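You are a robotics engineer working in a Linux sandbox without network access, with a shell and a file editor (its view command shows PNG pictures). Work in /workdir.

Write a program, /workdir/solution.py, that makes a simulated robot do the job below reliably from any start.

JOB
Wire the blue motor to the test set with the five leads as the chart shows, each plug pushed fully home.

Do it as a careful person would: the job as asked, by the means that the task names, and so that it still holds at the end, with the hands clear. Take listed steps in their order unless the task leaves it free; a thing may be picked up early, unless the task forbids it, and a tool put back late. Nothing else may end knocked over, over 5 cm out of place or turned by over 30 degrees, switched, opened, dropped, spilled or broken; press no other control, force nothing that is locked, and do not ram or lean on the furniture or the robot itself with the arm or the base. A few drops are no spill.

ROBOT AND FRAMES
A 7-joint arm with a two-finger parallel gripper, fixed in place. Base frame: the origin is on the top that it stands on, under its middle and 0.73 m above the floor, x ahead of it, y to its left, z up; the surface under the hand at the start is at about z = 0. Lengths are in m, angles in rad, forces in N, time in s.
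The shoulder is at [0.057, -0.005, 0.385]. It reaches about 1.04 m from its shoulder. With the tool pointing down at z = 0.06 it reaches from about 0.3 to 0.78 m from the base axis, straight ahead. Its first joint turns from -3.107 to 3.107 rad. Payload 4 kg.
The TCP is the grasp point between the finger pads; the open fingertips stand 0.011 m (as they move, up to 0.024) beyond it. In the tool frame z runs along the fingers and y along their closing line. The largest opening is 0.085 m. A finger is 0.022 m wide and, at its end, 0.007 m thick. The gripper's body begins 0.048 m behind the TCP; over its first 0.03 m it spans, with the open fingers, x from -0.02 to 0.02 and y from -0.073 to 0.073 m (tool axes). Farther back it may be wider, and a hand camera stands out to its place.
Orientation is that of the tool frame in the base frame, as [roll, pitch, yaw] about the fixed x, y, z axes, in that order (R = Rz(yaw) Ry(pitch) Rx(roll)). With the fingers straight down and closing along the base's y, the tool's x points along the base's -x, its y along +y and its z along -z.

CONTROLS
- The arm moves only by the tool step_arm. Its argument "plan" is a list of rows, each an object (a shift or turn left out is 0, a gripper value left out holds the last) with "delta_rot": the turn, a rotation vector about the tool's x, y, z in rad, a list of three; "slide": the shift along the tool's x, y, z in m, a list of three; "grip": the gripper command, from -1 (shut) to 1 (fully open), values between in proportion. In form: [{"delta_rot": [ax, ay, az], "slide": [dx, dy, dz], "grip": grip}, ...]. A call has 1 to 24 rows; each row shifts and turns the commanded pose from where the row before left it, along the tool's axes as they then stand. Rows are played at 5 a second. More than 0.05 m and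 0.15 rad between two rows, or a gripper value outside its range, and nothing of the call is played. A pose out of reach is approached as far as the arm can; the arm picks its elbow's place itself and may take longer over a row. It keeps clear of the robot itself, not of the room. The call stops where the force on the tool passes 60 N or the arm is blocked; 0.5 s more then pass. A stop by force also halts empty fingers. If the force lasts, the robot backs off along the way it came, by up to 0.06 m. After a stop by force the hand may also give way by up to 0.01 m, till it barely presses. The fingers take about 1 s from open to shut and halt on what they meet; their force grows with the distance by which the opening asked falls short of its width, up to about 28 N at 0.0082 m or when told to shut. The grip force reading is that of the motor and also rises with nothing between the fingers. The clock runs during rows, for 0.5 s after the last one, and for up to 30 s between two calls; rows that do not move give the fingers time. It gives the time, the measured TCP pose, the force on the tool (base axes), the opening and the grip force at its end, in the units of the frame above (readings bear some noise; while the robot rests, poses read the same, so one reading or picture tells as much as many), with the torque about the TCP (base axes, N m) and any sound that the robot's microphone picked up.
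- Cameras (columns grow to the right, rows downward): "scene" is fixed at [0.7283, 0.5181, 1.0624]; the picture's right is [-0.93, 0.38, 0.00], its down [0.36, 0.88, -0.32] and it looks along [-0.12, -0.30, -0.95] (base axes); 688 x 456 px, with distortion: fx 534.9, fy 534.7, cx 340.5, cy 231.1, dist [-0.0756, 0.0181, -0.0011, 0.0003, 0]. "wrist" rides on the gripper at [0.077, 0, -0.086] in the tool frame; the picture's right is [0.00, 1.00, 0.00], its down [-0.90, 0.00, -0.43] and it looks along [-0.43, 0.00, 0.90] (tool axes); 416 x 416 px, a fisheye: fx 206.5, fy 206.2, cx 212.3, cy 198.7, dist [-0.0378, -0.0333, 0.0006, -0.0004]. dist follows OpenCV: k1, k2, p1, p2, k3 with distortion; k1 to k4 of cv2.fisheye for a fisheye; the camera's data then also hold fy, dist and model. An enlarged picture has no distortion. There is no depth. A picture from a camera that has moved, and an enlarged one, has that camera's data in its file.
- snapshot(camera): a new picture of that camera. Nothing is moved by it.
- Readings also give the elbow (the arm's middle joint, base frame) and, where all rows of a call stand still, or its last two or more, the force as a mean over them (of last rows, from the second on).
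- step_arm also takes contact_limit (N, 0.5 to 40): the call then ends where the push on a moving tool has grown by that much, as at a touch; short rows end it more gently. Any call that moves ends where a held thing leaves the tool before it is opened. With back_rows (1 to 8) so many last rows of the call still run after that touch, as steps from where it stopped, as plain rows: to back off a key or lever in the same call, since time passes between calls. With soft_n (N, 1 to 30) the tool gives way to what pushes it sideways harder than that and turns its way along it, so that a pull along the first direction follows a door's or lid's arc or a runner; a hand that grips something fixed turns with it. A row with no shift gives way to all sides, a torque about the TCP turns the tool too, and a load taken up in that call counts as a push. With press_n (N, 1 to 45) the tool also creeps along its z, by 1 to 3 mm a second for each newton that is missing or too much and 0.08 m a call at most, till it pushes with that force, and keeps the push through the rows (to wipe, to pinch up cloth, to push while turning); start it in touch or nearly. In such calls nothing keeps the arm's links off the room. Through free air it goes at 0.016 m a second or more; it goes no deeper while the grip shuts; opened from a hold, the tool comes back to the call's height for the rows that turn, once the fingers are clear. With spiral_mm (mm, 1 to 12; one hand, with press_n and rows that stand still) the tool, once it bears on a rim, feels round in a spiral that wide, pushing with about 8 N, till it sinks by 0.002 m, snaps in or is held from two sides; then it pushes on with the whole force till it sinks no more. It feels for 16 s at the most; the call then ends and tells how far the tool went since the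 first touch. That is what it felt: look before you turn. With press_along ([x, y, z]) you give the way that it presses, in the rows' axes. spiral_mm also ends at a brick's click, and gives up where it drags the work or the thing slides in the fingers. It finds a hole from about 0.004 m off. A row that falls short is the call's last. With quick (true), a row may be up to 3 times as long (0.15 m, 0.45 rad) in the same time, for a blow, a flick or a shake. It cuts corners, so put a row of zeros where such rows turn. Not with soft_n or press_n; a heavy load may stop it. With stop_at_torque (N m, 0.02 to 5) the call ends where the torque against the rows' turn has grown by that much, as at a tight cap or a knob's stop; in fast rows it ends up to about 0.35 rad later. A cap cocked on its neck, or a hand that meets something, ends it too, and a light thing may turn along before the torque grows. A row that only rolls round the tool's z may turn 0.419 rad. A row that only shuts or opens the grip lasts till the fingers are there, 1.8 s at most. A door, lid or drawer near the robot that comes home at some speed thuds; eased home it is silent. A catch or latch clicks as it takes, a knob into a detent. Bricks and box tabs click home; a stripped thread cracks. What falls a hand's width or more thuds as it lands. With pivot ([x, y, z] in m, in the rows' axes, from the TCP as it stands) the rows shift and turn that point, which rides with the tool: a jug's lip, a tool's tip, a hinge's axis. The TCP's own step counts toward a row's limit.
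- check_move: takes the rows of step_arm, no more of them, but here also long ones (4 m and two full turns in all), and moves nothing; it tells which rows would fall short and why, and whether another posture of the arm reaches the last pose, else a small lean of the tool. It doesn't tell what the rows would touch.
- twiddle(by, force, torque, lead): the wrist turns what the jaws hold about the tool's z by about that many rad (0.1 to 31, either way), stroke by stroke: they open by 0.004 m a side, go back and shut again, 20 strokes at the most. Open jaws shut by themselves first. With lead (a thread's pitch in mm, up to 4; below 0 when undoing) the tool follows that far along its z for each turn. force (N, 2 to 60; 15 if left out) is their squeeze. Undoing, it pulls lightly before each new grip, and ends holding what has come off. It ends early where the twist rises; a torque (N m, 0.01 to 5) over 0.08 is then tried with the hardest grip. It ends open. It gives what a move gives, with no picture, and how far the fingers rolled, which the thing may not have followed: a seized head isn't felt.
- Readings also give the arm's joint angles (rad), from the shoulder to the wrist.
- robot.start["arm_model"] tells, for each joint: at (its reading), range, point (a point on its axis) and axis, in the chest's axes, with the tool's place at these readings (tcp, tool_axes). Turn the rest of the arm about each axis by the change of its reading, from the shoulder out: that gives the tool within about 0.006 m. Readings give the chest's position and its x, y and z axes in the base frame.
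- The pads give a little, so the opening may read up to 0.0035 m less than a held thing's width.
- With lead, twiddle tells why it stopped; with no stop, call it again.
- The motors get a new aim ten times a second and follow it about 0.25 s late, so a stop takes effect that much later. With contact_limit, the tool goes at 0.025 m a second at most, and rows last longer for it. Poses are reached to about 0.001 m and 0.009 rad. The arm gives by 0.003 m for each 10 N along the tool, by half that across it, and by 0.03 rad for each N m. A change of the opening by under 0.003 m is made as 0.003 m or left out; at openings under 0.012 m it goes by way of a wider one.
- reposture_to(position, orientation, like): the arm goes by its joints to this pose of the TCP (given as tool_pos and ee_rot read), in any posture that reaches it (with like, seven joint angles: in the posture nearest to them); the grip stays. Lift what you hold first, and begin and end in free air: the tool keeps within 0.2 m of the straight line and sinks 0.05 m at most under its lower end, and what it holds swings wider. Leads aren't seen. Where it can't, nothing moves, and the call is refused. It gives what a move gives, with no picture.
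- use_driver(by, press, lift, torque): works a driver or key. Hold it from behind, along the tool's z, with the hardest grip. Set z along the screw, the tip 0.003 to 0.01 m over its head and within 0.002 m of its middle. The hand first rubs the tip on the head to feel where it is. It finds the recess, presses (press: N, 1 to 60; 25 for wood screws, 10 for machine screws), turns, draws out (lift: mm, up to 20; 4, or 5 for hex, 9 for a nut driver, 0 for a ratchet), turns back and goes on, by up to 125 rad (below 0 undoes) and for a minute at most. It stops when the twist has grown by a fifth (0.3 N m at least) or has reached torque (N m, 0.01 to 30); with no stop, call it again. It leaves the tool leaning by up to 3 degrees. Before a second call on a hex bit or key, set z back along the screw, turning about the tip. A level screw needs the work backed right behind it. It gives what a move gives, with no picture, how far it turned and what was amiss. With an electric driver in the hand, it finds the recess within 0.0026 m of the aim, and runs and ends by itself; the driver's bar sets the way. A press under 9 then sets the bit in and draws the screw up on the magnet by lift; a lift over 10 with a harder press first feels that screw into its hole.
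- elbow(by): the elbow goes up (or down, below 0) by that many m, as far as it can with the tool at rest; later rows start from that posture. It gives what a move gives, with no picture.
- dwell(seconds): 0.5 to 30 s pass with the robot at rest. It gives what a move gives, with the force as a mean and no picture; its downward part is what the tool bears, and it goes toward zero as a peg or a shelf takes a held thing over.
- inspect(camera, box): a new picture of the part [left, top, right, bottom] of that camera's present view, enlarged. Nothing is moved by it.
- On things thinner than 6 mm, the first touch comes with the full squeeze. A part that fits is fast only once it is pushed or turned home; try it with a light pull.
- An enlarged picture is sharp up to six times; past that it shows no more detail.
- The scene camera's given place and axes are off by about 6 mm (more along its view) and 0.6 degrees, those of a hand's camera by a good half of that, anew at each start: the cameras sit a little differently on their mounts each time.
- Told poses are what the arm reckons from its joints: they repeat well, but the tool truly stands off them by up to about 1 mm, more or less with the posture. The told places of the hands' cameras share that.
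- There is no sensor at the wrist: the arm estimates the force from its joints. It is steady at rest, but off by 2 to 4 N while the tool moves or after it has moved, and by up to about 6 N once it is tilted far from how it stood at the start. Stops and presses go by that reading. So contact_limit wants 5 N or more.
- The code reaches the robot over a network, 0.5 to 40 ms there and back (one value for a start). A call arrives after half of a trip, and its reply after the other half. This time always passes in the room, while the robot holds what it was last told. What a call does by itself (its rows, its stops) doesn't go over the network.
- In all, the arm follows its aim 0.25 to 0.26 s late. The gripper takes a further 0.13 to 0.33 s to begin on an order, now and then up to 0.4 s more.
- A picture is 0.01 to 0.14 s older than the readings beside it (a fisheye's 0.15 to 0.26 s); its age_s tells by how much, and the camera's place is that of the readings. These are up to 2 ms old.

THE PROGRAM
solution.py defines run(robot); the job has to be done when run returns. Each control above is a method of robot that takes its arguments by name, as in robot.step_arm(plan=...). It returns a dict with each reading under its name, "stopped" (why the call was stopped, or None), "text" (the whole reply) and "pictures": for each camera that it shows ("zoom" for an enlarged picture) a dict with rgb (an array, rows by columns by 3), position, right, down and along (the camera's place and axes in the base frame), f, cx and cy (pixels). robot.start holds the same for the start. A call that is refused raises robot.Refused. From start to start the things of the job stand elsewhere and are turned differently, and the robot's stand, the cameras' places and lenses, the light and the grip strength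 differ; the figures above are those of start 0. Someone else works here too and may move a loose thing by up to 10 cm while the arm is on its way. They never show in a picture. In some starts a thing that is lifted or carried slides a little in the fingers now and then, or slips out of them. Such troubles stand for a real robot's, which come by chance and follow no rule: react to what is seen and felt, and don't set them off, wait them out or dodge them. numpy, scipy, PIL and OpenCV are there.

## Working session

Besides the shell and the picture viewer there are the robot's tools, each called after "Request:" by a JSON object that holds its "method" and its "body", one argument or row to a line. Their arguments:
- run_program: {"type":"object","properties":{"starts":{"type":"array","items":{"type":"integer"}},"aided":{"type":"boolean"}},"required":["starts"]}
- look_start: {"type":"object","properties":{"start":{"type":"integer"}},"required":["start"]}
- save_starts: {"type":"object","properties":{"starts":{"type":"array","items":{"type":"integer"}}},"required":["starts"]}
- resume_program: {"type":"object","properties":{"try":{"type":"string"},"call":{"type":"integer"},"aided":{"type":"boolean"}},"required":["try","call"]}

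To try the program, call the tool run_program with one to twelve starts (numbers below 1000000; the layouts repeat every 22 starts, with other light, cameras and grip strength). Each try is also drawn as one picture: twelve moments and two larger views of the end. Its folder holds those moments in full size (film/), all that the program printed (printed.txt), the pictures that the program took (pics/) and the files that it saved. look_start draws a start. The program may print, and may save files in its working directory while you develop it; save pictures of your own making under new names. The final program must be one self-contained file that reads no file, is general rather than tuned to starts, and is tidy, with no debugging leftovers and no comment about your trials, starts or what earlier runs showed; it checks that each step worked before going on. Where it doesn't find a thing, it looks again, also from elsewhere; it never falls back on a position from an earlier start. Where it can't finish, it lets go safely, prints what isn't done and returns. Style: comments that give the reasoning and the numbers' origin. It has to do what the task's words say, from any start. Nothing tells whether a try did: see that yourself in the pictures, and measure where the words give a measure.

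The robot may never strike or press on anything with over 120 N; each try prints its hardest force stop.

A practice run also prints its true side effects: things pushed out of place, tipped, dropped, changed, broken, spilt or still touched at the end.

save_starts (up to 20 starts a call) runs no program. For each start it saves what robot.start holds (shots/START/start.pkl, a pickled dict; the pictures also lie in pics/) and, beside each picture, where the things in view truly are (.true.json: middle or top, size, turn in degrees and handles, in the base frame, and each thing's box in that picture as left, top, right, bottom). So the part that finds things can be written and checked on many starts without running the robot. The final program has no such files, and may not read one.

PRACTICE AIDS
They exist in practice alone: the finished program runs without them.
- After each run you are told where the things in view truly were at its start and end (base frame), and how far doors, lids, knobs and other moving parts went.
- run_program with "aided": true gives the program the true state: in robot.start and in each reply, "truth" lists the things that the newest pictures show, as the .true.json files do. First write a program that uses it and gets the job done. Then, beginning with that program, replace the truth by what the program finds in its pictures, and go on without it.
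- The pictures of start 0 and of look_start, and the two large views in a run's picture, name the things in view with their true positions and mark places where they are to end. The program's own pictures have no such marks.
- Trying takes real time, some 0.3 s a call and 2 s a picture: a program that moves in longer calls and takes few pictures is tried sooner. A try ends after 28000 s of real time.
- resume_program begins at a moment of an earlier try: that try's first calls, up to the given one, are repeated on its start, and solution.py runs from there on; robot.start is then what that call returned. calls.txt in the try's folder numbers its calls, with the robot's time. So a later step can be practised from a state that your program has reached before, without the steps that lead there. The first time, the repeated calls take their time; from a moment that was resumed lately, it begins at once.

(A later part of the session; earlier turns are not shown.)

```bash
cd /workdir; cat src/b_see.py src/c_plugs.py
```

```text
# ---------------------------------------------------------------- pictures

class Picture:
    """A picture with its camera; `mount` corrects the told camera pose."""

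    def __init__(self, data, mount):
        self.data, self.rgb = data, data["rgb"].astype(np.float32)
        axes = np.array([data["right"], data["down"], data["along"]]).T
        self.told = frame(data["position"], Rotation.from_matrix(axes).as_matrix())
        self.pose = self.told @ mount
        self.focal = np.array([data["f"], data.get("fy", data["f"])])
        self.centre = np.array([data["cx"], data["cy"]])

    def project(self, points):
        local = (np.asarray(points, float) - self.pose[:3, 3]) @ self.pose[:3, :3]
        off_axis = np.hypot(local[..., 0], local[..., 1]) + 1e-9
        angle = np.arctan2(off_axis, local[..., 2])
        # Only the radial terms count here; a fisheye has four, a plain lens two, an enlarged picture none.
        is_fisheye = self.data.get("model") == "fisheye"
        radius = angle if is_fisheye else np.tan(angle)
        radius = radius * np.polyval([*self.data.get("dist", [])[:4 if is_fisheye else 2][::-1], 1], radius ** 2)
        radius = np.where(angle < 1.15, radius, 50.0)      # the lens's circle ends at 66 degrees
        return local[..., :2] * (radius / off_axis)[..., None] * self.focal + self.centre

    def rays(self, pixels):
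        """Directions in the camera's frame; for enlarged pictures, which have no distortion."""
        return np.c_[(pixels - self.centre) / self.focal, np.ones(len(pixels))]

    def shows(self, points):
        pixels = self.project(points)
        return np.all((pixels > 1) & (pixels < np.array(self.rgb.shape[1::-1]) - 2), axis=-1)

    def sample(self, points, image=None):
        """The picture (or an image of its size) at a two-dimensional array of points."""
        pixels = self.project(points).astype(np.float32)
        return cv2.remap(self.rgb if image is None else image, pixels[..., 0], pixels[..., 1], cv2.INTER_LINEAR)


def plane_grid(pose, half_u, half_v, pitch):
    """Points on a frame's x-y plane: columns along its x, rows along its y."""
    u, v = np.meshgrid(*[np.arange(-round(h / pitch), round(h / pitch) + 1) * pitch for h in (half_u, half_v)])
    return apply(pose, np.dstack([u, v, np.zeros_like(u)]))


def meet_plane(camera, rays, plane):
    """Where a camera's rays meet a frame's x-y plane, in that frame."""
    local = inverse(plane) @ camera
    directions = rays @ local[:3, :3].T
    return local[:2, 3] - directions[:, :2] * (local[2, 3] / directions[:, 2:])


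def find_edge(picture, bench):
    """The bench's front edge as a frame with x along it, and its contrast (a log ratio).

    It is the long straight step from light to dark within 0.15 m of the frame `bench`.
    """
    pitch, best = 0.002, (-1.0, None)
    light = np.log(picture.rgb.sum(2) + 12)
    for yaw in rad(np.arange(-16, 16.1, 0.5)):
        middle = bench @ flat_frame(-0.12, 0, 0, yaw)
        grid = plane_grid(middle, 0.42, 0.16, pitch)[:, ::5]
        top = np.where(picture.shows(grid), picture.sample(grid, light), np.nan)
        # The median along the edge passes over plugs, the arm and what stands on the floor.
        steps = np.nan_to_num(top[:-8] + top[2:-6] - top[6:-2] - top[8:]) / 2
        scores = np.median(steps, axis=1) + 0.5 * np.clip(steps, 0, 0.6).mean(1)
        if scores.max() > best[0]:
            best = (scores.max(), middle @ frame((0, (scores.argmax() + 4) * pitch - 0.16, 0)))
    return best


# ---------------------------------------------------------------- finding the panels

PAINT = {"red": (190, 50, 45), "black": (45, 45, 45), "yellow": (220, 190, 45),
         "blue": (50, 90, 180), "green": (60, 140, 70)}


def panel_sketch(device, pitch):
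    """A drawing of a panel from above, with the grid of plane_grid."""
    is_motor = device.name == "motor"
    u, v = plane_grid(frame(), *((0.058, 0.046) if is_motor else (0.114, 0.064)), pitch)[..., :2].transpose(2, 0, 1)

    def patch(u0, v0, half_u, half_v):
        return (np.abs(u - u0) < half_u) & (np.abs(v - v0) < half_v)

    sketch = np.zeros(u.shape + (3,), np.float32)
    if is_motor:
        sketch[:] = (45, 85, 135)
        sketch[patch(0, 0, 0.055, 0.043)] = 60
    else:
        sketch[:] = 200
        for side in (-1, 1):        # the two meters: a dark frame round a light dial
            sketch[patch(side * 0.079, -0.032, 0.028, 0.025)] = 50
            sketch[patch(side * 0.079, -0.036, 0.025, 0.017)] = 205
    for colour, (set_socket, motor_socket) in CHART.items():
        u0, v0 = device.sockets[motor_socket if is_motor else set_socket]
        sketch[np.hypot(u - u0, v - v0) < RING_RADIUS] = 160 if is_motor else PAINT[colour]
    return cv2.GaussianBlur(sketch, (0, 0), 0.8)


def match_panel(picture, device, centre, reach, yaws):
    """The panel's likeliest pose within `reach` of `centre`, and the correlation there."""
    pitch = 0.003
    sketch = panel_sketch(device, pitch)
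    half = reach + 0.13
    top = cv2.GaussianBlur(picture.sample(plane_grid(frame((*centre[:2], device.height)), half, half, pitch / 2)),
                           (0, 0), 1.0)
    size = 2 * round(half / pitch) + 1
    best = (-1.0, None)
    for yaw in yaws:
        axes = 2 * turn(UP * yaw)[:2, :2]
        to_top = np.c_[axes, (len(top) - 1) / 2 - axes @ np.full(2, (size - 1) / 2)]
        turned = cv2.warpAffine(top, to_top, (size, size), flags=cv2.INTER_LINEAR | cv2.WARP_INVERSE_MAP,
                                borderValue=(128, 128, 128))
        # A faint chequer keeps the correlation finite where the picture is blank.
        turned[::2, ::2] += 8
        _, score, _, corner = cv2.minMaxLoc(cv2.matchTemplate(turned, sketch, cv2.TM_CCOEFF_NORMED))
        if score > best[0]:
            middle = (np.array(corner) + (np.array(sketch.shape[1::-1]) - size) / 2) * pitch
            best = (score, flat_frame(*centre[:2], device.height, yaw) @ frame((*middle, 0)))
    return best


def ring_rays(picture, socket, reach):
    """Camera rays to the outer edge of the socket ring within `reach` of a pose, or None."""
    pitch = 0.0004
    if not picture.shows(socket[:3, 3]):
        return None
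    grid = plane_grid(socket, reach + 0.011, reach + 0.011, pitch)
    # Square roots even out the contrast between lit and shaded parts.
    tones = np.sqrt(picture.rgb)
    top = cv2.GaussianBlur(picture.sample(grid, tones), (0, 0), 1.0)
    du, dv = cv2.Sobel(top, cv2.CV_32F, 1, 0), cv2.Sobel(top, cv2.CV_32F, 0, 1)
    # Each place votes with the slope across a circle round it; the sum is taken with
    # its sign, as a ring differs from the panel in the same way all round.
    span = 2 * round(reach / pitch) + 1
    around = np.linspace(0, 2 * np.pi, 48, endpoint=False)
    spokes = np.c_[np.cos(around), np.sin(around)]
    votes = np.zeros((span, span, 3), np.float32)
    for spoke in spokes:
        column, row = np.round((len(top) - span) / 2 + spoke * RING_RADIUS / pitch).astype(int)
        window = np.s_[row:row + span, column:column + span]
        votes += np.clip(spoke[0] * du[window] + spoke[1] * dv[window], -5, 5)
    row, column = np.unravel_index(np.linalg.norm(votes, axis=2).argmax(), (span, span))
    contrast = votes[row, column] / (np.linalg.norm(votes[row, column]) + 1e-6)
    middle = (np.array([column, row]) - (span - 1) / 2) * pitch

    radii = RING_RADIUS + np.linspace(-0.002, 0.002, 41)
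    local = middle + spokes[:, None] * radii[:, None]
    points = apply(socket, np.dstack([local, np.zeros(local.shape[:2])]))
    profile = picture.sample(points) @ contrast
    slope = np.gradient(cv2.GaussianBlur(profile, (0, 1), 2.5), axis=1)
    peak = slope[:, 3:-3].argmax(1) + 3
    before, at, after = (slope[np.arange(len(peak)), peak + k] for k in (-1, 0, 1))
    radius = radii[peak] + 1e-4 * np.clip((after - before) / (2 * (2 * at - before - after) + 1e-6), -1, 1)
    edge = middle + spokes * radius[:, None]
    clear = (at > max(0.5, 0.3 * np.median(at))) & picture.shows(points[:, -1])
    keep = clear
    for tolerance in (0.001, 0.0005, 0.0003):       # shed what doesn't lie on one circle
        if keep.sum() < 26:
            return None
        basis = np.c_[spokes, np.ones(len(spokes))]
        keep = clear & (np.abs(basis @ np.linalg.lstsq(basis[keep], radius[keep], rcond=None)[0] - radius) < tolerance)
    if keep.sum() < 26 or abs(np.mean(radius[keep]) - RING_RADIUS) > 0.0009:
        return None
    return picture.rays(picture.project(apply(socket, np.c_[edge[keep], np.zeros(keep.sum())])))


def find_rings(picture, device, reach):
    rings = {name: ring_rays(picture, device.socket(name), reach) for name in device.sockets if name not in device.wired}
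    return {name: rays for name, rays in rings.items() if rays is not None}


def ring_misfit(camera, panel, sockets, rings):
    return np.concatenate([np.linalg.norm(meet_plane(camera, rays, panel) - sockets[name], axis=1) - RING_RADIUS
                           for name, rays in rings.items()])


def fit_panel(picture, device, rings, slack):
    """The panel pose that puts the rings where they are seen, and the misfit that is left.

    `slack` is how far it may be from the known one: three shifts, three turns.
    """
    def misfit(change):
        return ring_misfit(picture.pose, device.pose @ nudge(change * slack), device.sockets, rings)

    # Edge points are good to 0.0001 m, but neighbours share their errors.
    fit = least_squares(lambda change: np.r_[misfit(change) / 0.0003, change], np.zeros(6), loss="soft_l1")
    return device.pose @ nudge(fit.x * slack), np.sqrt(np.mean(misfit(fit.x) ** 2))


def calibrate(sightings):
    """The camera's mount and the devices' poses that explain all (picture, device, rings)."""
    devices = list(dict.fromkeys(device for _, device, _ in sightings))
    # Scales of the unknowns: the mount is told to about 0.0035 m and 0.006 rad; a device
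    # stands on the bench, or with one side on a cable; told tool poses are good to 0.0005 m.
    mount_scale = np.r_[[0.0035] * 3, [0.006] * 3]
    device_scale = np.array([0.02, 0.02, 0.002, 0.005, 0.01, 0.1])
    view_scale = np.r_[[0.0004] * 3, [0.001] * 3]

    def unpack(x):
        x = x.reshape(-1, 6)
        poses = {device: flat_frame(*device.pose[:2, 3], device.height, bearing(device.pose[:3, 0]))
                 @ nudge(row * device_scale) for device, row in zip(devices, x[1:])}
        return nudge(x[0] * mount_scale), poses, x[1 + len(devices):]

    def misfit(x):
        mount, poses, views = unpack(x)
        return np.concatenate([
            ring_misfit(picture.told @ mount @ nudge(view * view_scale), poses[device], device.sockets, rings) / 0.0003
            for (picture, device, rings), view in zip(sightings, views)] + [x])

    return unpack(least_squares(misfit, np.zeros(6 * (1 + len(devices) + len(sightings)))).x)[:2]


# ---------------------------------------------------------------- finding plugs

# Hue (degrees) and strength of each lead's colour, as log ratios to the grey bench;
# in these terms light and colour cast drop out.
TINTS = {"red": (1, 0.75), "yellow": (56, 0.85), "green": (131, 0.43), "blue": (-143, 0.71)}
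BODY_MIDDLE = np.array([0.0, 0.0, -BODY / 2])


def ramp(value, zero, one):
    return np.clip((value - zero) / (one - zero), 0, 1).astype(np.float32)


def plug_patch(across, along):
    """Points in a plug's middle plane, in its frame."""
    return np.array([(0, y, z) for z in along for y in across])


def hidden(eye, points, boxes):
    """Which of the points lie behind one of the boxes."""
    covered = np.zeros(np.shape(points)[:-1], bool)
    for box in boxes:
        start = apply(inverse(box.pose), eye)
        sight = apply(inverse(box.pose), points) - start + 1e-9
        a, b = (-box.half - start) / sight, (box.half - start) / sight
        covered |= np.maximum(np.minimum(a, b).max(-1), 0) < np.minimum(np.maximum(a, b).min(-1), 1)
    return covered


def climb(score, reach, rounds):
    """The small motion (shifts, rotation vector) with the best score, on ever finer grids."""
    reach = np.array(reach, float)
    grid = np.array(list(itertools.product(*[np.linspace(-1, 1, 5) if r else [0] for r in reach])))
    best = np.zeros(6)
    for level in range(rounds):
        trials = best + grid * reach / 2 ** level
        best = trials[score(trials).argmax()]
    return best


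def moved(plug, changes, points):
    """Points of a plug, for each of several small motions about its body's middle."""
    turned = (points - BODY_MIDDLE) @ turn(changes[:, 3:]).transpose(0, 2, 1)
    return apply(plug, turned + BODY_MIDDLE + changes[:, None, :3])


def after(plug, change):
    return plug @ frame(BODY_MIDDLE) @ nudge(change) @ frame(-BODY_MIDDLE)


def outline(plug, eye, side_length):
    """Points on the body's edges as seen from `eye`, and directions across them.

    These are its sides for `side_length` from the front, its front rim and its rear rim.
    """
    eye = apply(inverse(plug), eye)
    angles = np.arange(8) * np.pi / 4 + np.pi / 8
    angles = angles[np.argsort(wrap(angles - bearing(eye)))]
    corners = np.c_[np.cos(angles), np.sin(angles), np.zeros(8)] * PLUG_RADIUS / np.cos(np.pi / 8)
    aside = wrap(bearing((eye - corners).T) - bearing(eye))
    first, last = aside.argmax(), aside.argmin()
    across = np.cross(UP, eye) / np.hypot(*eye[:2])
    sides = [corners[k] - UP * back for k in (first, last) for back in np.arange(0.002, side_length, 0.0015)]
    near, far = corners[first:last + 1], np.vstack([corners[last:], corners[:first + 1]])
    # From behind, the near half of the front rim is the outline; from in front, the far half.
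    rims = [a + part * (b - a) for rim in (near if eye[2] < 0 else far, near - UP * BODY)
            for a, b in zip(rim, rim[1:]) for part in np.linspace(0.1, 0.9, 5)]
    return np.array(sides + rims), np.array([across] * len(sides) + [UP] * len(rims))


def edge_strengths(picture, plug, side_length, width):
    """A function that tells, for small motions of the plug, the contrast at each outline point."""
    points, across = outline(plug, picture.pose[:3, 3], side_length)
    pixel = np.linalg.norm(plug[:3, 3] - picture.pose[:3, 3]) / picture.focal[0]
    width = max(width, 1.5 * pixel)
    smooth = cv2.GaussianBlur(np.sqrt(picture.rgb), (0, 0), 0.6 * width / pixel)

    def strengths(changes):
        one, other = (picture.sample(moved(plug, changes, points + side * width * across), smooth) for side in (-1, 1))
        # The root keeps a few strong foreign edges from outvoting the many right ones.
        return np.sqrt(np.linalg.norm(one - other, axis=2))

    return strengths


def fit_outline(picture, plug, reach, side_length=BODY):
    """The pose within about `reach` at which the plug's outline lies on the picture's edges."""
    for width, part in ((0.0008, 1.0), (0.0003, 0.3)):
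        strengths = edge_strengths(picture, plug, side_length, width)
        plug = after(plug, climb(lambda changes: strengths(changes).sum(1), np.array(reach) * part, 4))
    return plug


def fit_held(picture, plug):
    """Where a plug really is that should be at that pose between the pads.

    The pads leave it free to slide and to swing in their plane.  The camera lies in that
    plane, so it sees the swing only as a change of length.  A shift in depth that explains
    the length puts the pin's tip where the swing does, within a tenth; so shifts will do.
    """
    ray = apply(inverse(plug), picture.pose[:3, 3]) - BODY_MIDDLE
    changes = np.array([np.r_[depth * ray / np.linalg.norm(ray) + UP * along, 0, 0, 0]
                        for depth in np.arange(-0.008, 0.0081, 0.001) for along in np.arange(-0.01, 0.0101, 0.0004)])
    # The sides mirror in the pads, so only their first 0.007 m count.
    rims = edge_strengths(picture, plug, 0.0, 0.0004)(changes).reshape(len(changes), 2, -1).mean(2)
    plug = after(plug, changes[rims.prod(1).argmax()])
    return fit_outline(picture, plug, (0.001, 0.0008, 0.0005, 0, 0, 0), side_length=0.007)


class Plug:
    """A plug that lies loose, and the view in which it was seen."""

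    def __init__(self, colour, pose, likeness, view):
        self.colour, self.pose, self.likeness, self.view = colour, pose, likeness, view
        self.middle = apply(pose, BODY_MIDDLE)
        self.yaw = bearing(pose[:3, 2])

    def boxes(self):
        return [Box(self.pose, (-PLUG_RADIUS, -PLUG_RADIUS, -BODY - 0.002), (PLUG_RADIUS, PLUG_RADIUS, 0)),
                Box(self.pose, (-PLUG_RADIUS, -0.003, -BODY - TAPER), (0.003, 0.003, PIN))]


class BenchView:
    """A picture of the bench, as maps of how much each pixel looks like each lead."""

    def __init__(self, picture, centre, radius, bench, boxes):
        self.picture, self.bench, self.boxes = picture, bench, boxes
        self.grid = plane_grid(frame((*centre[:2], PLUG_RADIUS)), radius, radius, 0.002)
        self.in_sight = self.sees(self.grid)
        # The bench is the lightest large thing there; the floor and shadows are darker.
        colours = picture.sample(self.grid)[self.in_sight]
        colours = colours if len(colours) > 100 else picture.rgb.reshape(-1, 3)
        colours = colours[np.argsort(colours.sum(1))]
        white = np.median(colours[len(colours) * 7 // 10:len(colours) * 19 // 20], axis=0)
        red, green, blue = np.log((cv2.GaussianBlur(picture.rgb, (0, 0), 0.6) + 4) / (white + 4)).transpose(2, 0, 1)
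        tint = (2 * red - green - blue) / np.sqrt(6) + 1j * (green - blue) / np.sqrt(2)
        self.paint = {colour: ramp(np.abs(tint) / strength, 0.25, 0.7)
                      * ramp(np.abs(wrap(np.angle(tint) - rad(hue))), rad(32), rad(18))
                      for colour, (hue, strength) in TINTS.items()}
        # Black is told from shadow by being narrow: darker than all within 0.01 m of it.
        dark = -(red + green + blue) / 3 * ramp(np.abs(tint), 0.33, 0.2)
        width = 2 * round(0.01 * picture.focal[0] / np.linalg.norm(picture.pose[:3, 3] - centre)) + 1
        narrow = cv2.morphologyEx(dark.astype(np.float32), cv2.MORPH_TOPHAT, np.ones((width, width)))
        self.paint["black"] = ramp(narrow, 0.2, 0.75)
        # The shadow beside a plug is narrow too, but stays under 1.0, where sharp black has 1.3 or more.
        self.solid = dict(self.paint, black=self.paint["black"] * ramp(dark, 0.9, 1.25))

    def sees(self, points):
        return self.picture.shows(points) & ~hidden(self.picture.pose[:3, 3], points, self.boxes)

    def shares(self, colour, plug, changes):
        """The share of that colour in the body's two halves, and in four patches round it."""
        along = np.linspace(-BODY + 0.003, -0.003, 8)
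        patches = [plug_patch([y], along) for y in (-0.004, 0.004, -0.0105, 0.0105)]
        patches += [plug_patch([-0.006, -0.005, 0.005, 0.006], z) for z in ((0.005, 0.008), (-0.036, -0.038))]
        paint = self.picture.sample(moved(plug, changes, np.vstack(patches)), self.paint[colour])
        return paint.reshape(len(changes), 6, -1).mean(2)

    def plug_near(self, colour, spot):
        """The likeliest plug of that colour with its body at about the spot."""
        def contrast(changes):
            shares = self.shares(colour, pose, changes)
            return shares[:, :2].mean(1) - shares[:, 2:].mean(1)

        pose = lying_plug(*spot[:2], 0.0) @ frame(-BODY_MIDDLE)
        shifts = np.arange(-0.009, 0.01, 0.003)
        coarse = np.array([(0, y, z, yaw, 0, 0) for y in shifts for z in shifts for yaw in rad(np.arange(0, 180, 15))])
        pose = after(pose, coarse[contrast(coarse).argmax()])
        pose = after(pose, climb(contrast, (0, 0.002, 0.004, 0.15, 0, 0), 3))
        # The colour goes on at the cable's end, and stops at the pin's.
        tail = plug_patch(np.linspace(-0.004, 0.004, 7), -BODY - np.linspace(0.004, 0.028, 9))
        ends = np.array([np.zeros(6), (0, 0, 0, np.pi, 0, 0)])
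        cable = self.picture.sample(moved(pose, ends, tail), self.paint[colour]).reshape(2, 9, 7).max(2).mean(1)
        pose = after(pose, ends[cable.argmax()])
        shares = self.shares(colour, pose, np.zeros((1, 6)))[0]
        return Plug(colour, pose, shares[:2].min() - (shares[2:].max() + shares[2:].mean()) / 2, self)

    def plugs(self):
        """All loose plugs in sight, the likeliest first."""
        found = []
        for colour, paint in self.paint.items():
            top = self.picture.sample(self.grid, paint)
            # Blobs as wide as a plug: blurred by 0.005 m, less blurred by 0.014 m.
            blobs = (cv2.GaussianBlur(top, (0, 0), 2.5) - cv2.GaussianBlur(top, (0, 0), 7)) * self.in_sight
            peaks = (blobs > 0.22) & (blobs == cv2.dilate(blobs, np.ones((7, 7))))
            found += [self.plug_near(colour, spot) for spot in self.grid[peaks][np.argsort(-blobs[peaks])[:16]]]
        plugs = []
        for plug in sorted(found, key=lambda plug: -plug.likeness):
            twin = any(other.colour == plug.colour and np.linalg.norm(other.middle - plug.middle) < 0.035 for other in plugs)
            if plug.likeness > 0.45 and not twin:
                plugs.append(plug)
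        return plugs

    def cable(self, plug):
        """Pieces of a plug's cable, each with its distance from the plug's front, as far as it can be followed."""
        point, heading = apply(plug.pose, (0, 0, -BODY - TAPER)) * (1, 1, 0) + UP * CABLE_RADIUS, plug.yaw + np.pi
        bends, step = rad(np.arange(-42, 43, 6)), 0.008
        for back in np.arange(BODY + TAPER + step, 0.3, step):
            ways = np.c_[np.cos(heading + bends), np.sin(heading + bends), np.zeros(len(bends))]
            # Looking 0.02 m ahead bridges the places where other cables cross it.
            paint = self.picture.sample(point + ways[:, None] * np.linspace(0.003, 0.02, 10)[:, None], self.paint[plug.colour])
            best = (paint.mean(1) - 0.15 * np.abs(bends)).argmax()
            point, heading = point + step * ways[best], heading + bends[best]
            if paint[best].mean() < 0.2 or not self.sees(point):
                return
            yield back, Plug(plug.colour, lying_plug(*point[:2], heading + np.pi, CABLE_RADIUS), paint[best].min(), self)

    def paint_at(self, points, but=None):
        """How much the points look like any lead, or any `but` the one of that colour."""
        paint = np.max([paint for colour, paint in self.solid.items() if colour != but], 0)
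        # Beyond the edge there is only the brown floor.
        return self.picture.sample(points, paint) * (apply(inverse(self.bench), points)[..., 1] < -0.005)

    def clutter(self, plug, across, along, but=None):
        """The most lead colour in a patch given in a lying plug's frame."""
        return self.paint_at(apply(plug, plug_patch(across, along))[None], but).max()

    def bare_radius(self, points, but):
        """How far the bench is seen to be bare round the points, but for one lead."""
        bare = self.in_sight & (self.paint_at(self.grid, but) < 0.4)
        radius = cv2.distanceTransform(np.pad(bare, 1).astype(np.uint8), cv2.DIST_L2, 5) * 0.002
        cells = np.clip(np.round((points - self.grid[0, 0])[..., :2] / 0.002).astype(int) + 1, 0, len(radius) - 1)
        return radius[cells[..., 1], cells[..., 0]]
```

```bash
cd /workdir; cat src/d_job.py
```

```text
# ---------------------------------------------------------------- the workplace

CRUISE_Z = 0.25         # the lowest point of the hand passes over seated cables at this height
CAMERA_TILT = rad(25.5)  # the camera looks this far off the tool's z, toward the fingers


def aloft(pose):
    return shifted(pose, UP * max(0.0, CRUISE_Z - apply(pose, hand_points(0.02))[:, 2].min()))


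def view_pose(target, distance, side, tilt, aim):
    """The tool pose that shows the target `aim` above the picture's middle, clear of the fingers."""
    rotation = hand_rotation(side, tilt)
    ray = np.array([np.sin(aim - CAMERA_TILT), 0, np.cos(aim - CAMERA_TILT)])
    return frame(target - rotation @ (CAMERA_AT + distance * ray), rotation)


class Cell:
    """What is known of the workplace, and the ways to look at it."""

    def __init__(self, robot):
        self.robot, self.arm = robot, Arm(robot)
        self.motor, self.test_set = new_motor(), new_test_set()
        self.devices = (self.motor, self.test_set)
        self.mount = np.eye(4)
        self.lens = robot.start["pictures"]["wrist"]
        self.bench = None       # frame on the front edge, level with the test set: x along it, y outward
        self.backdrop = []
        self.overview, self.loose = None, []

    def obstacles(self):
        boxes = STAND + self.backdrop
        for device in self.devices:
            if device.pose is not None:
                boxes = boxes + device.boxes() + device.plug_boxes()
        return boxes

    def set_bench(self, edge):
        """Lay the bench frame on that edge, and keep the arm off the chart and the wall."""
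        self.bench = edge
        # The chart (0.42 m wide, 0.265 m high) stands behind the test set, 0.40 m or more
        # from the edge, and leans back by 33 degrees.
        chart = Box(self.bench @ frame((0, -0.40, 0), turn([rad(33), 0, 0])), (-0.3, -0.1, 0), (0.3, 0, 0.32))
        # The bench is 0.70 m deep.  The elbow is 0.02 m thicker than the links, and strays by 0.04 m.
        self.arm.wall = Box(self.bench, (-2, -2, -1), (2, -0.64, 2))
        self.backdrop = [chart, self.arm.wall]

    def on_bench(self, points):
        """Points in the bench frame."""
        return apply(inverse(self.bench), points)

    def snapshot(self):
        return Picture(self.robot.snapshot(camera="wrist")["pictures"]["wrist"], self.mount)

    def enlarge(self, points):
        """An enlarged picture of the part of the wrist camera's view that holds the points."""
        # The camera's told place rides with the tool, so the lens's first picture tells the box.
        lens = Picture(self.lens, self.mount)
        lens.pose = self.arm.pose @ frame(CAMERA_AT, turn([0, -CAMERA_TILT, 0]) @ turn(UP * np.pi / 2)) @ self.mount
        # Beyond 125 px from the middle an undistorted picture spends its pixels on the rim.
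        pixels = np.clip(lens.project(points), lens.centre - 125, lens.centre + 125)
        middle = (pixels.min(0) + pixels.max(0)) / 2
        half = max(np.ptp(pixels, axis=0).max() / 2, 35)       # six times is the sharpest
        middle = np.clip(middle, lens.centre - 125 + half, lens.centre + 125 - half)
        box = np.round(np.r_[middle - half, middle + half]).astype(int).tolist()
        return Picture(self.robot.inspect(camera="wrist", box=box)["pictures"]["zoom"], self.mount)

    def rise(self):
        above = aloft(self.arm.pose)
        if apart(self.arm.pose, above)[0] > 0.005:
            self.arm.attempt([above])

    def go_to(self, poses):
        """Take the hand to the first of the poses that it can get to from above."""
        self.rise()
        boxes = self.obstacles() + [BENCH]
        for pose in poses:
            way = [aloft(pose), pose]
            if hand_clearance(boxes, in_steps(way[0], way), self.arm.gap).min() < 0.012:
                continue
            if self.arm.travel(way, boxes):
                self.arm.move([pose])
                self.arm.rest()
                return True
        return False

    def look_down(self, target, distance, side, aim=rad(15)):
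        """Put the camera over the target, with its side as near to `side` as the arm allows."""
        return self.go_to(view_pose(target, distance, side + rad(swing), CAMERA_TILT - aim + rad(lean), aim)
                          for lean in (0, 20, -20) for swing in (0, 45, -45, 90, -90, 180))

    def spot(self, device, picture, centre, reach):
        """Take the device's rough pose from a wide picture, if it shows there."""
        score, pose = match_panel(picture, device, centre, reach, rad(np.arange(-180, 180, 6)))
        # A panel in full view correlates by 0.6 to 0.8, other things by 0.45 at most.
        if score > 0.5:
            device.pose = match_panel(picture, device, pose[:3, 3], 0.02,
                                      bearing(pose[:3, 0]) + rad(np.arange(-6, 6.1, 1.5)))[1]
        return score > 0.5

    def first_views(self):
        """The pictures of the start, then new ones toward the left, away from the wall."""
        yield from (Picture(self.robot.start["pictures"][camera], np.eye(4)) for camera in ("scene", "wrist"))
        for toward, radius in ((15, 0.5), (40, 0.45), (15, 0.35), (25, 0.65)):
            self.look_down(apply(flat_frame(0, 0, 0.1, rad(toward)), (radius, 0, 0)), 0.37, rad(toward))
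            yield self.snapshot()

    def find_devices(self):
        """Rough poses of the bench's edge and of both devices."""
        for count, picture in enumerate(self.first_views()):
            found = [device for device in self.devices
                     if device.pose is not None or self.spot(device, picture, np.array([0.45, 0.1, 0.1]), 0.4)]
            if len(found) == 2 or found and count:
                break
        else:
            raise Trouble("neither the motor nor the test set is to be seen")
        # They stand in a row along the bench, 0.28 m apart and some 0.3 m from its edge.
        row = flat_frame(*found[-1].pose[:2, 3], 0.0, bearing(sum(device.pose[:3, 0] for device in found)))
        row = row @ frame((0.28 * (found[-1] is self.motor), 0, 0))
        if len(found) == 2:
            row = flat_frame(*row[:3, 3], bearing(self.test_set.pose[:3, 3] - self.motor.pose[:3, 3] + 0.4 * row[:3, 0]))
        self.take_edge(Picture(self.robot.start["pictures"]["scene"], np.eye(4)), row @ frame((0, 0.3, 0)))
        for device in self.devices:
            if device.pose is None:
                device.pose = row @ frame((-0.28 * (device is self.motor), 0, device.height))
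            self.locate(device)

    def locate(self, device):
        """Look from above for a device within 0.15 m of where it is thought to be."""
        for u, v, side in ((0, 0, 0), (0, 0.05, -90), (0.08, 0.05, 45), (-0.08, 0.05, -45)):
            if (self.look_down(apply(device.pose, (u, v, 0)), 0.3, bearing(self.bench[:3, 0]) + rad(side))
                    and self.spot(device, self.snapshot(), device.pose[:3, 3], 0.15)):
                return
        raise Trouble(f"the {device.name} is not to be seen")

    def take_edge(self, picture, guess):
        contrast, edge = find_edge(picture, guess)
        edge = edge if contrast > 0.3 else guess      # the true edge has 0.45 or more
        self.set_bench(edge @ frame((apply(inverse(edge), guess[:3, 3])[0], 0, 0)))

    def read_rings(self, device, reach, names):
        """An enlarged picture of those sockets, and the rings found in it."""
        around = np.vstack([plane_grid(device.socket(name), *[0.01 + reach] * 3).reshape(-1, 3) for name in names])
        picture = self.enlarge(around)
        return picture, find_rings(picture, device, reach)

    def survey(self):
        """Find both devices and measure the camera's mount on their rings."""
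        self.find_devices()
        # Views from several sides and slants tell a shifted camera from a shifted device.
        views = [(self.test_set, 0, 20), (self.test_set, -90, -25), (self.test_set, -90, 20),
                 (self.motor, -90, -25), (self.motor, 0, 20), (self.motor, 90, 20), (self.motor, -90, 40)]
        sightings = []
        for device, side, tilt in views:
            middle = apply(device.pose, (*np.mean(list(device.sockets.values()), axis=0), 0))
            side = bearing(device.pose[:3, 0]) + rad(side)
            if not self.go_to(view_pose(middle, 0.21, side + rad(swing), rad(tilt), rad(10)) for swing in (0, 30, -30)):
                continue
            picture, rings = self.read_rings(device, 0.012, device.sockets)
            if len(rings) >= 4:
                pose, misfit = fit_panel(picture, device, rings, np.array([0.01, 0.01, 0.003, 0.01, 0.01, 0.1]))
                if misfit < 0.0004:
                    device.pose = pose
                    sightings.append((picture, device, rings))
        if any(sum(seen is device for _, seen, _ in sightings) < 2 for device in self.devices):
            raise Trouble("too few good views of the sockets")
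        self.mount, poses = calibrate(sightings)
        for device, pose in poses.items():
            device.pose = pose

    def bench_view(self, picture, centre, radius):
        return BenchView(picture, centre, radius, self.bench, self.obstacles() + finger_boxes(self.arm.pose, self.arm.gap))

    def lookouts(self, device):
        """Places (u, v, camera side) in the bench frame to look down on, the device's own end first."""
        motor = self.on_bench(self.motor.pose[:3, 3])[0]
        ends = [(motor - 0.13, -0.13, np.pi), (0.14, -0.13, 0.0)]
        own, other = ends if device is self.motor else ends[::-1]
        return [own, (motor / 2, -0.17, -np.pi / 2), (own[0], -0.27, own[2]), other, (motor / 2, -0.05, own[2])]

    def overlook(self, u, v, side):
        """Look down on that part of the bench, and note the loose plugs there."""
        centre = apply(self.bench, (u, v, 0))
        if not self.look_down(centre, 0.38, bearing(self.bench[:3, 0]) + side):
            return []
        self.overview = self.bench_view(self.snapshot(), centre, 0.36)
        self.loose = self.overview.plugs()
        return self.loose

    def measure_edge(self):
        """The scene camera puts the edge up to 0.025 m off, and plugs lie as near to it as that."""
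        middle = apply(self.bench, (-0.15, -0.1, 0))
        if self.look_down(middle, 0.45, bearing(self.bench[:3, 1]), aim=0.0):
            self.take_edge(self.snapshot(), self.bench)

    def look_closer(self, plug):
        """The plug as an enlarged picture shows it, or None if there is none after all."""
        around = plane_grid(frame(plug.middle), 0.045, 0.045, 0.045).reshape(-1, 3)
        picture = self.enlarge(around)
        view = self.bench_view(picture, plug.middle, 0.06)
        seen = view.plug_near(plug.colour, plug.middle)
        if seen.likeness < 0.35 or not view.sees(seen.middle):
            return None
        return Plug(plug.colour, fit_outline(picture, seen.pose, (0, 0.0015, 0.0025, 0.06, 0, 0)), seen.likeness, view)

    def look_along(self, plug):
        """The pieces of a plug's cable, from an enlarged picture in which the fingers hide none of it."""
        middle = apply(plug.pose, (0, 0, -0.13))
        if not self.look_down(middle, 0.36, bearing(-self.bench[:3, 1])):
            return []
        picture = self.enlarge(plane_grid(frame(middle), 0.13, 0.13, 0.13).reshape(-1, 3))
        return list(self.bench_view(picture, middle, 0.13).cable(plug))

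    def find_plug(self, colour, device):
        for u, v, side in self.lookouts(device):
            centre = apply(self.bench, (u, v, 0))
            plugs = [plug for plug in self.overlook(u, v, side) if plug.colour == colour]
            # Sure ones first, and of a lead's two plugs the nearer.
            for plug in sorted(plugs, key=lambda plug: np.linalg.norm(plug.middle - centre) + (plug.likeness < 0.55)):
                camera = self.overview.picture
                if np.abs(camera.project(plug.middle) - camera.centre).max() > 100:
                    self.look_down(plug.middle, 0.38, bearing(self.bench[:3, 0]) + side)
                seen = self.look_closer(plug)
                if seen:
                    self.loose = [other for other in self.loose if other is not plug]
                    return seen
        raise Trouble(f"no loose {colour} plug is to be seen")
```

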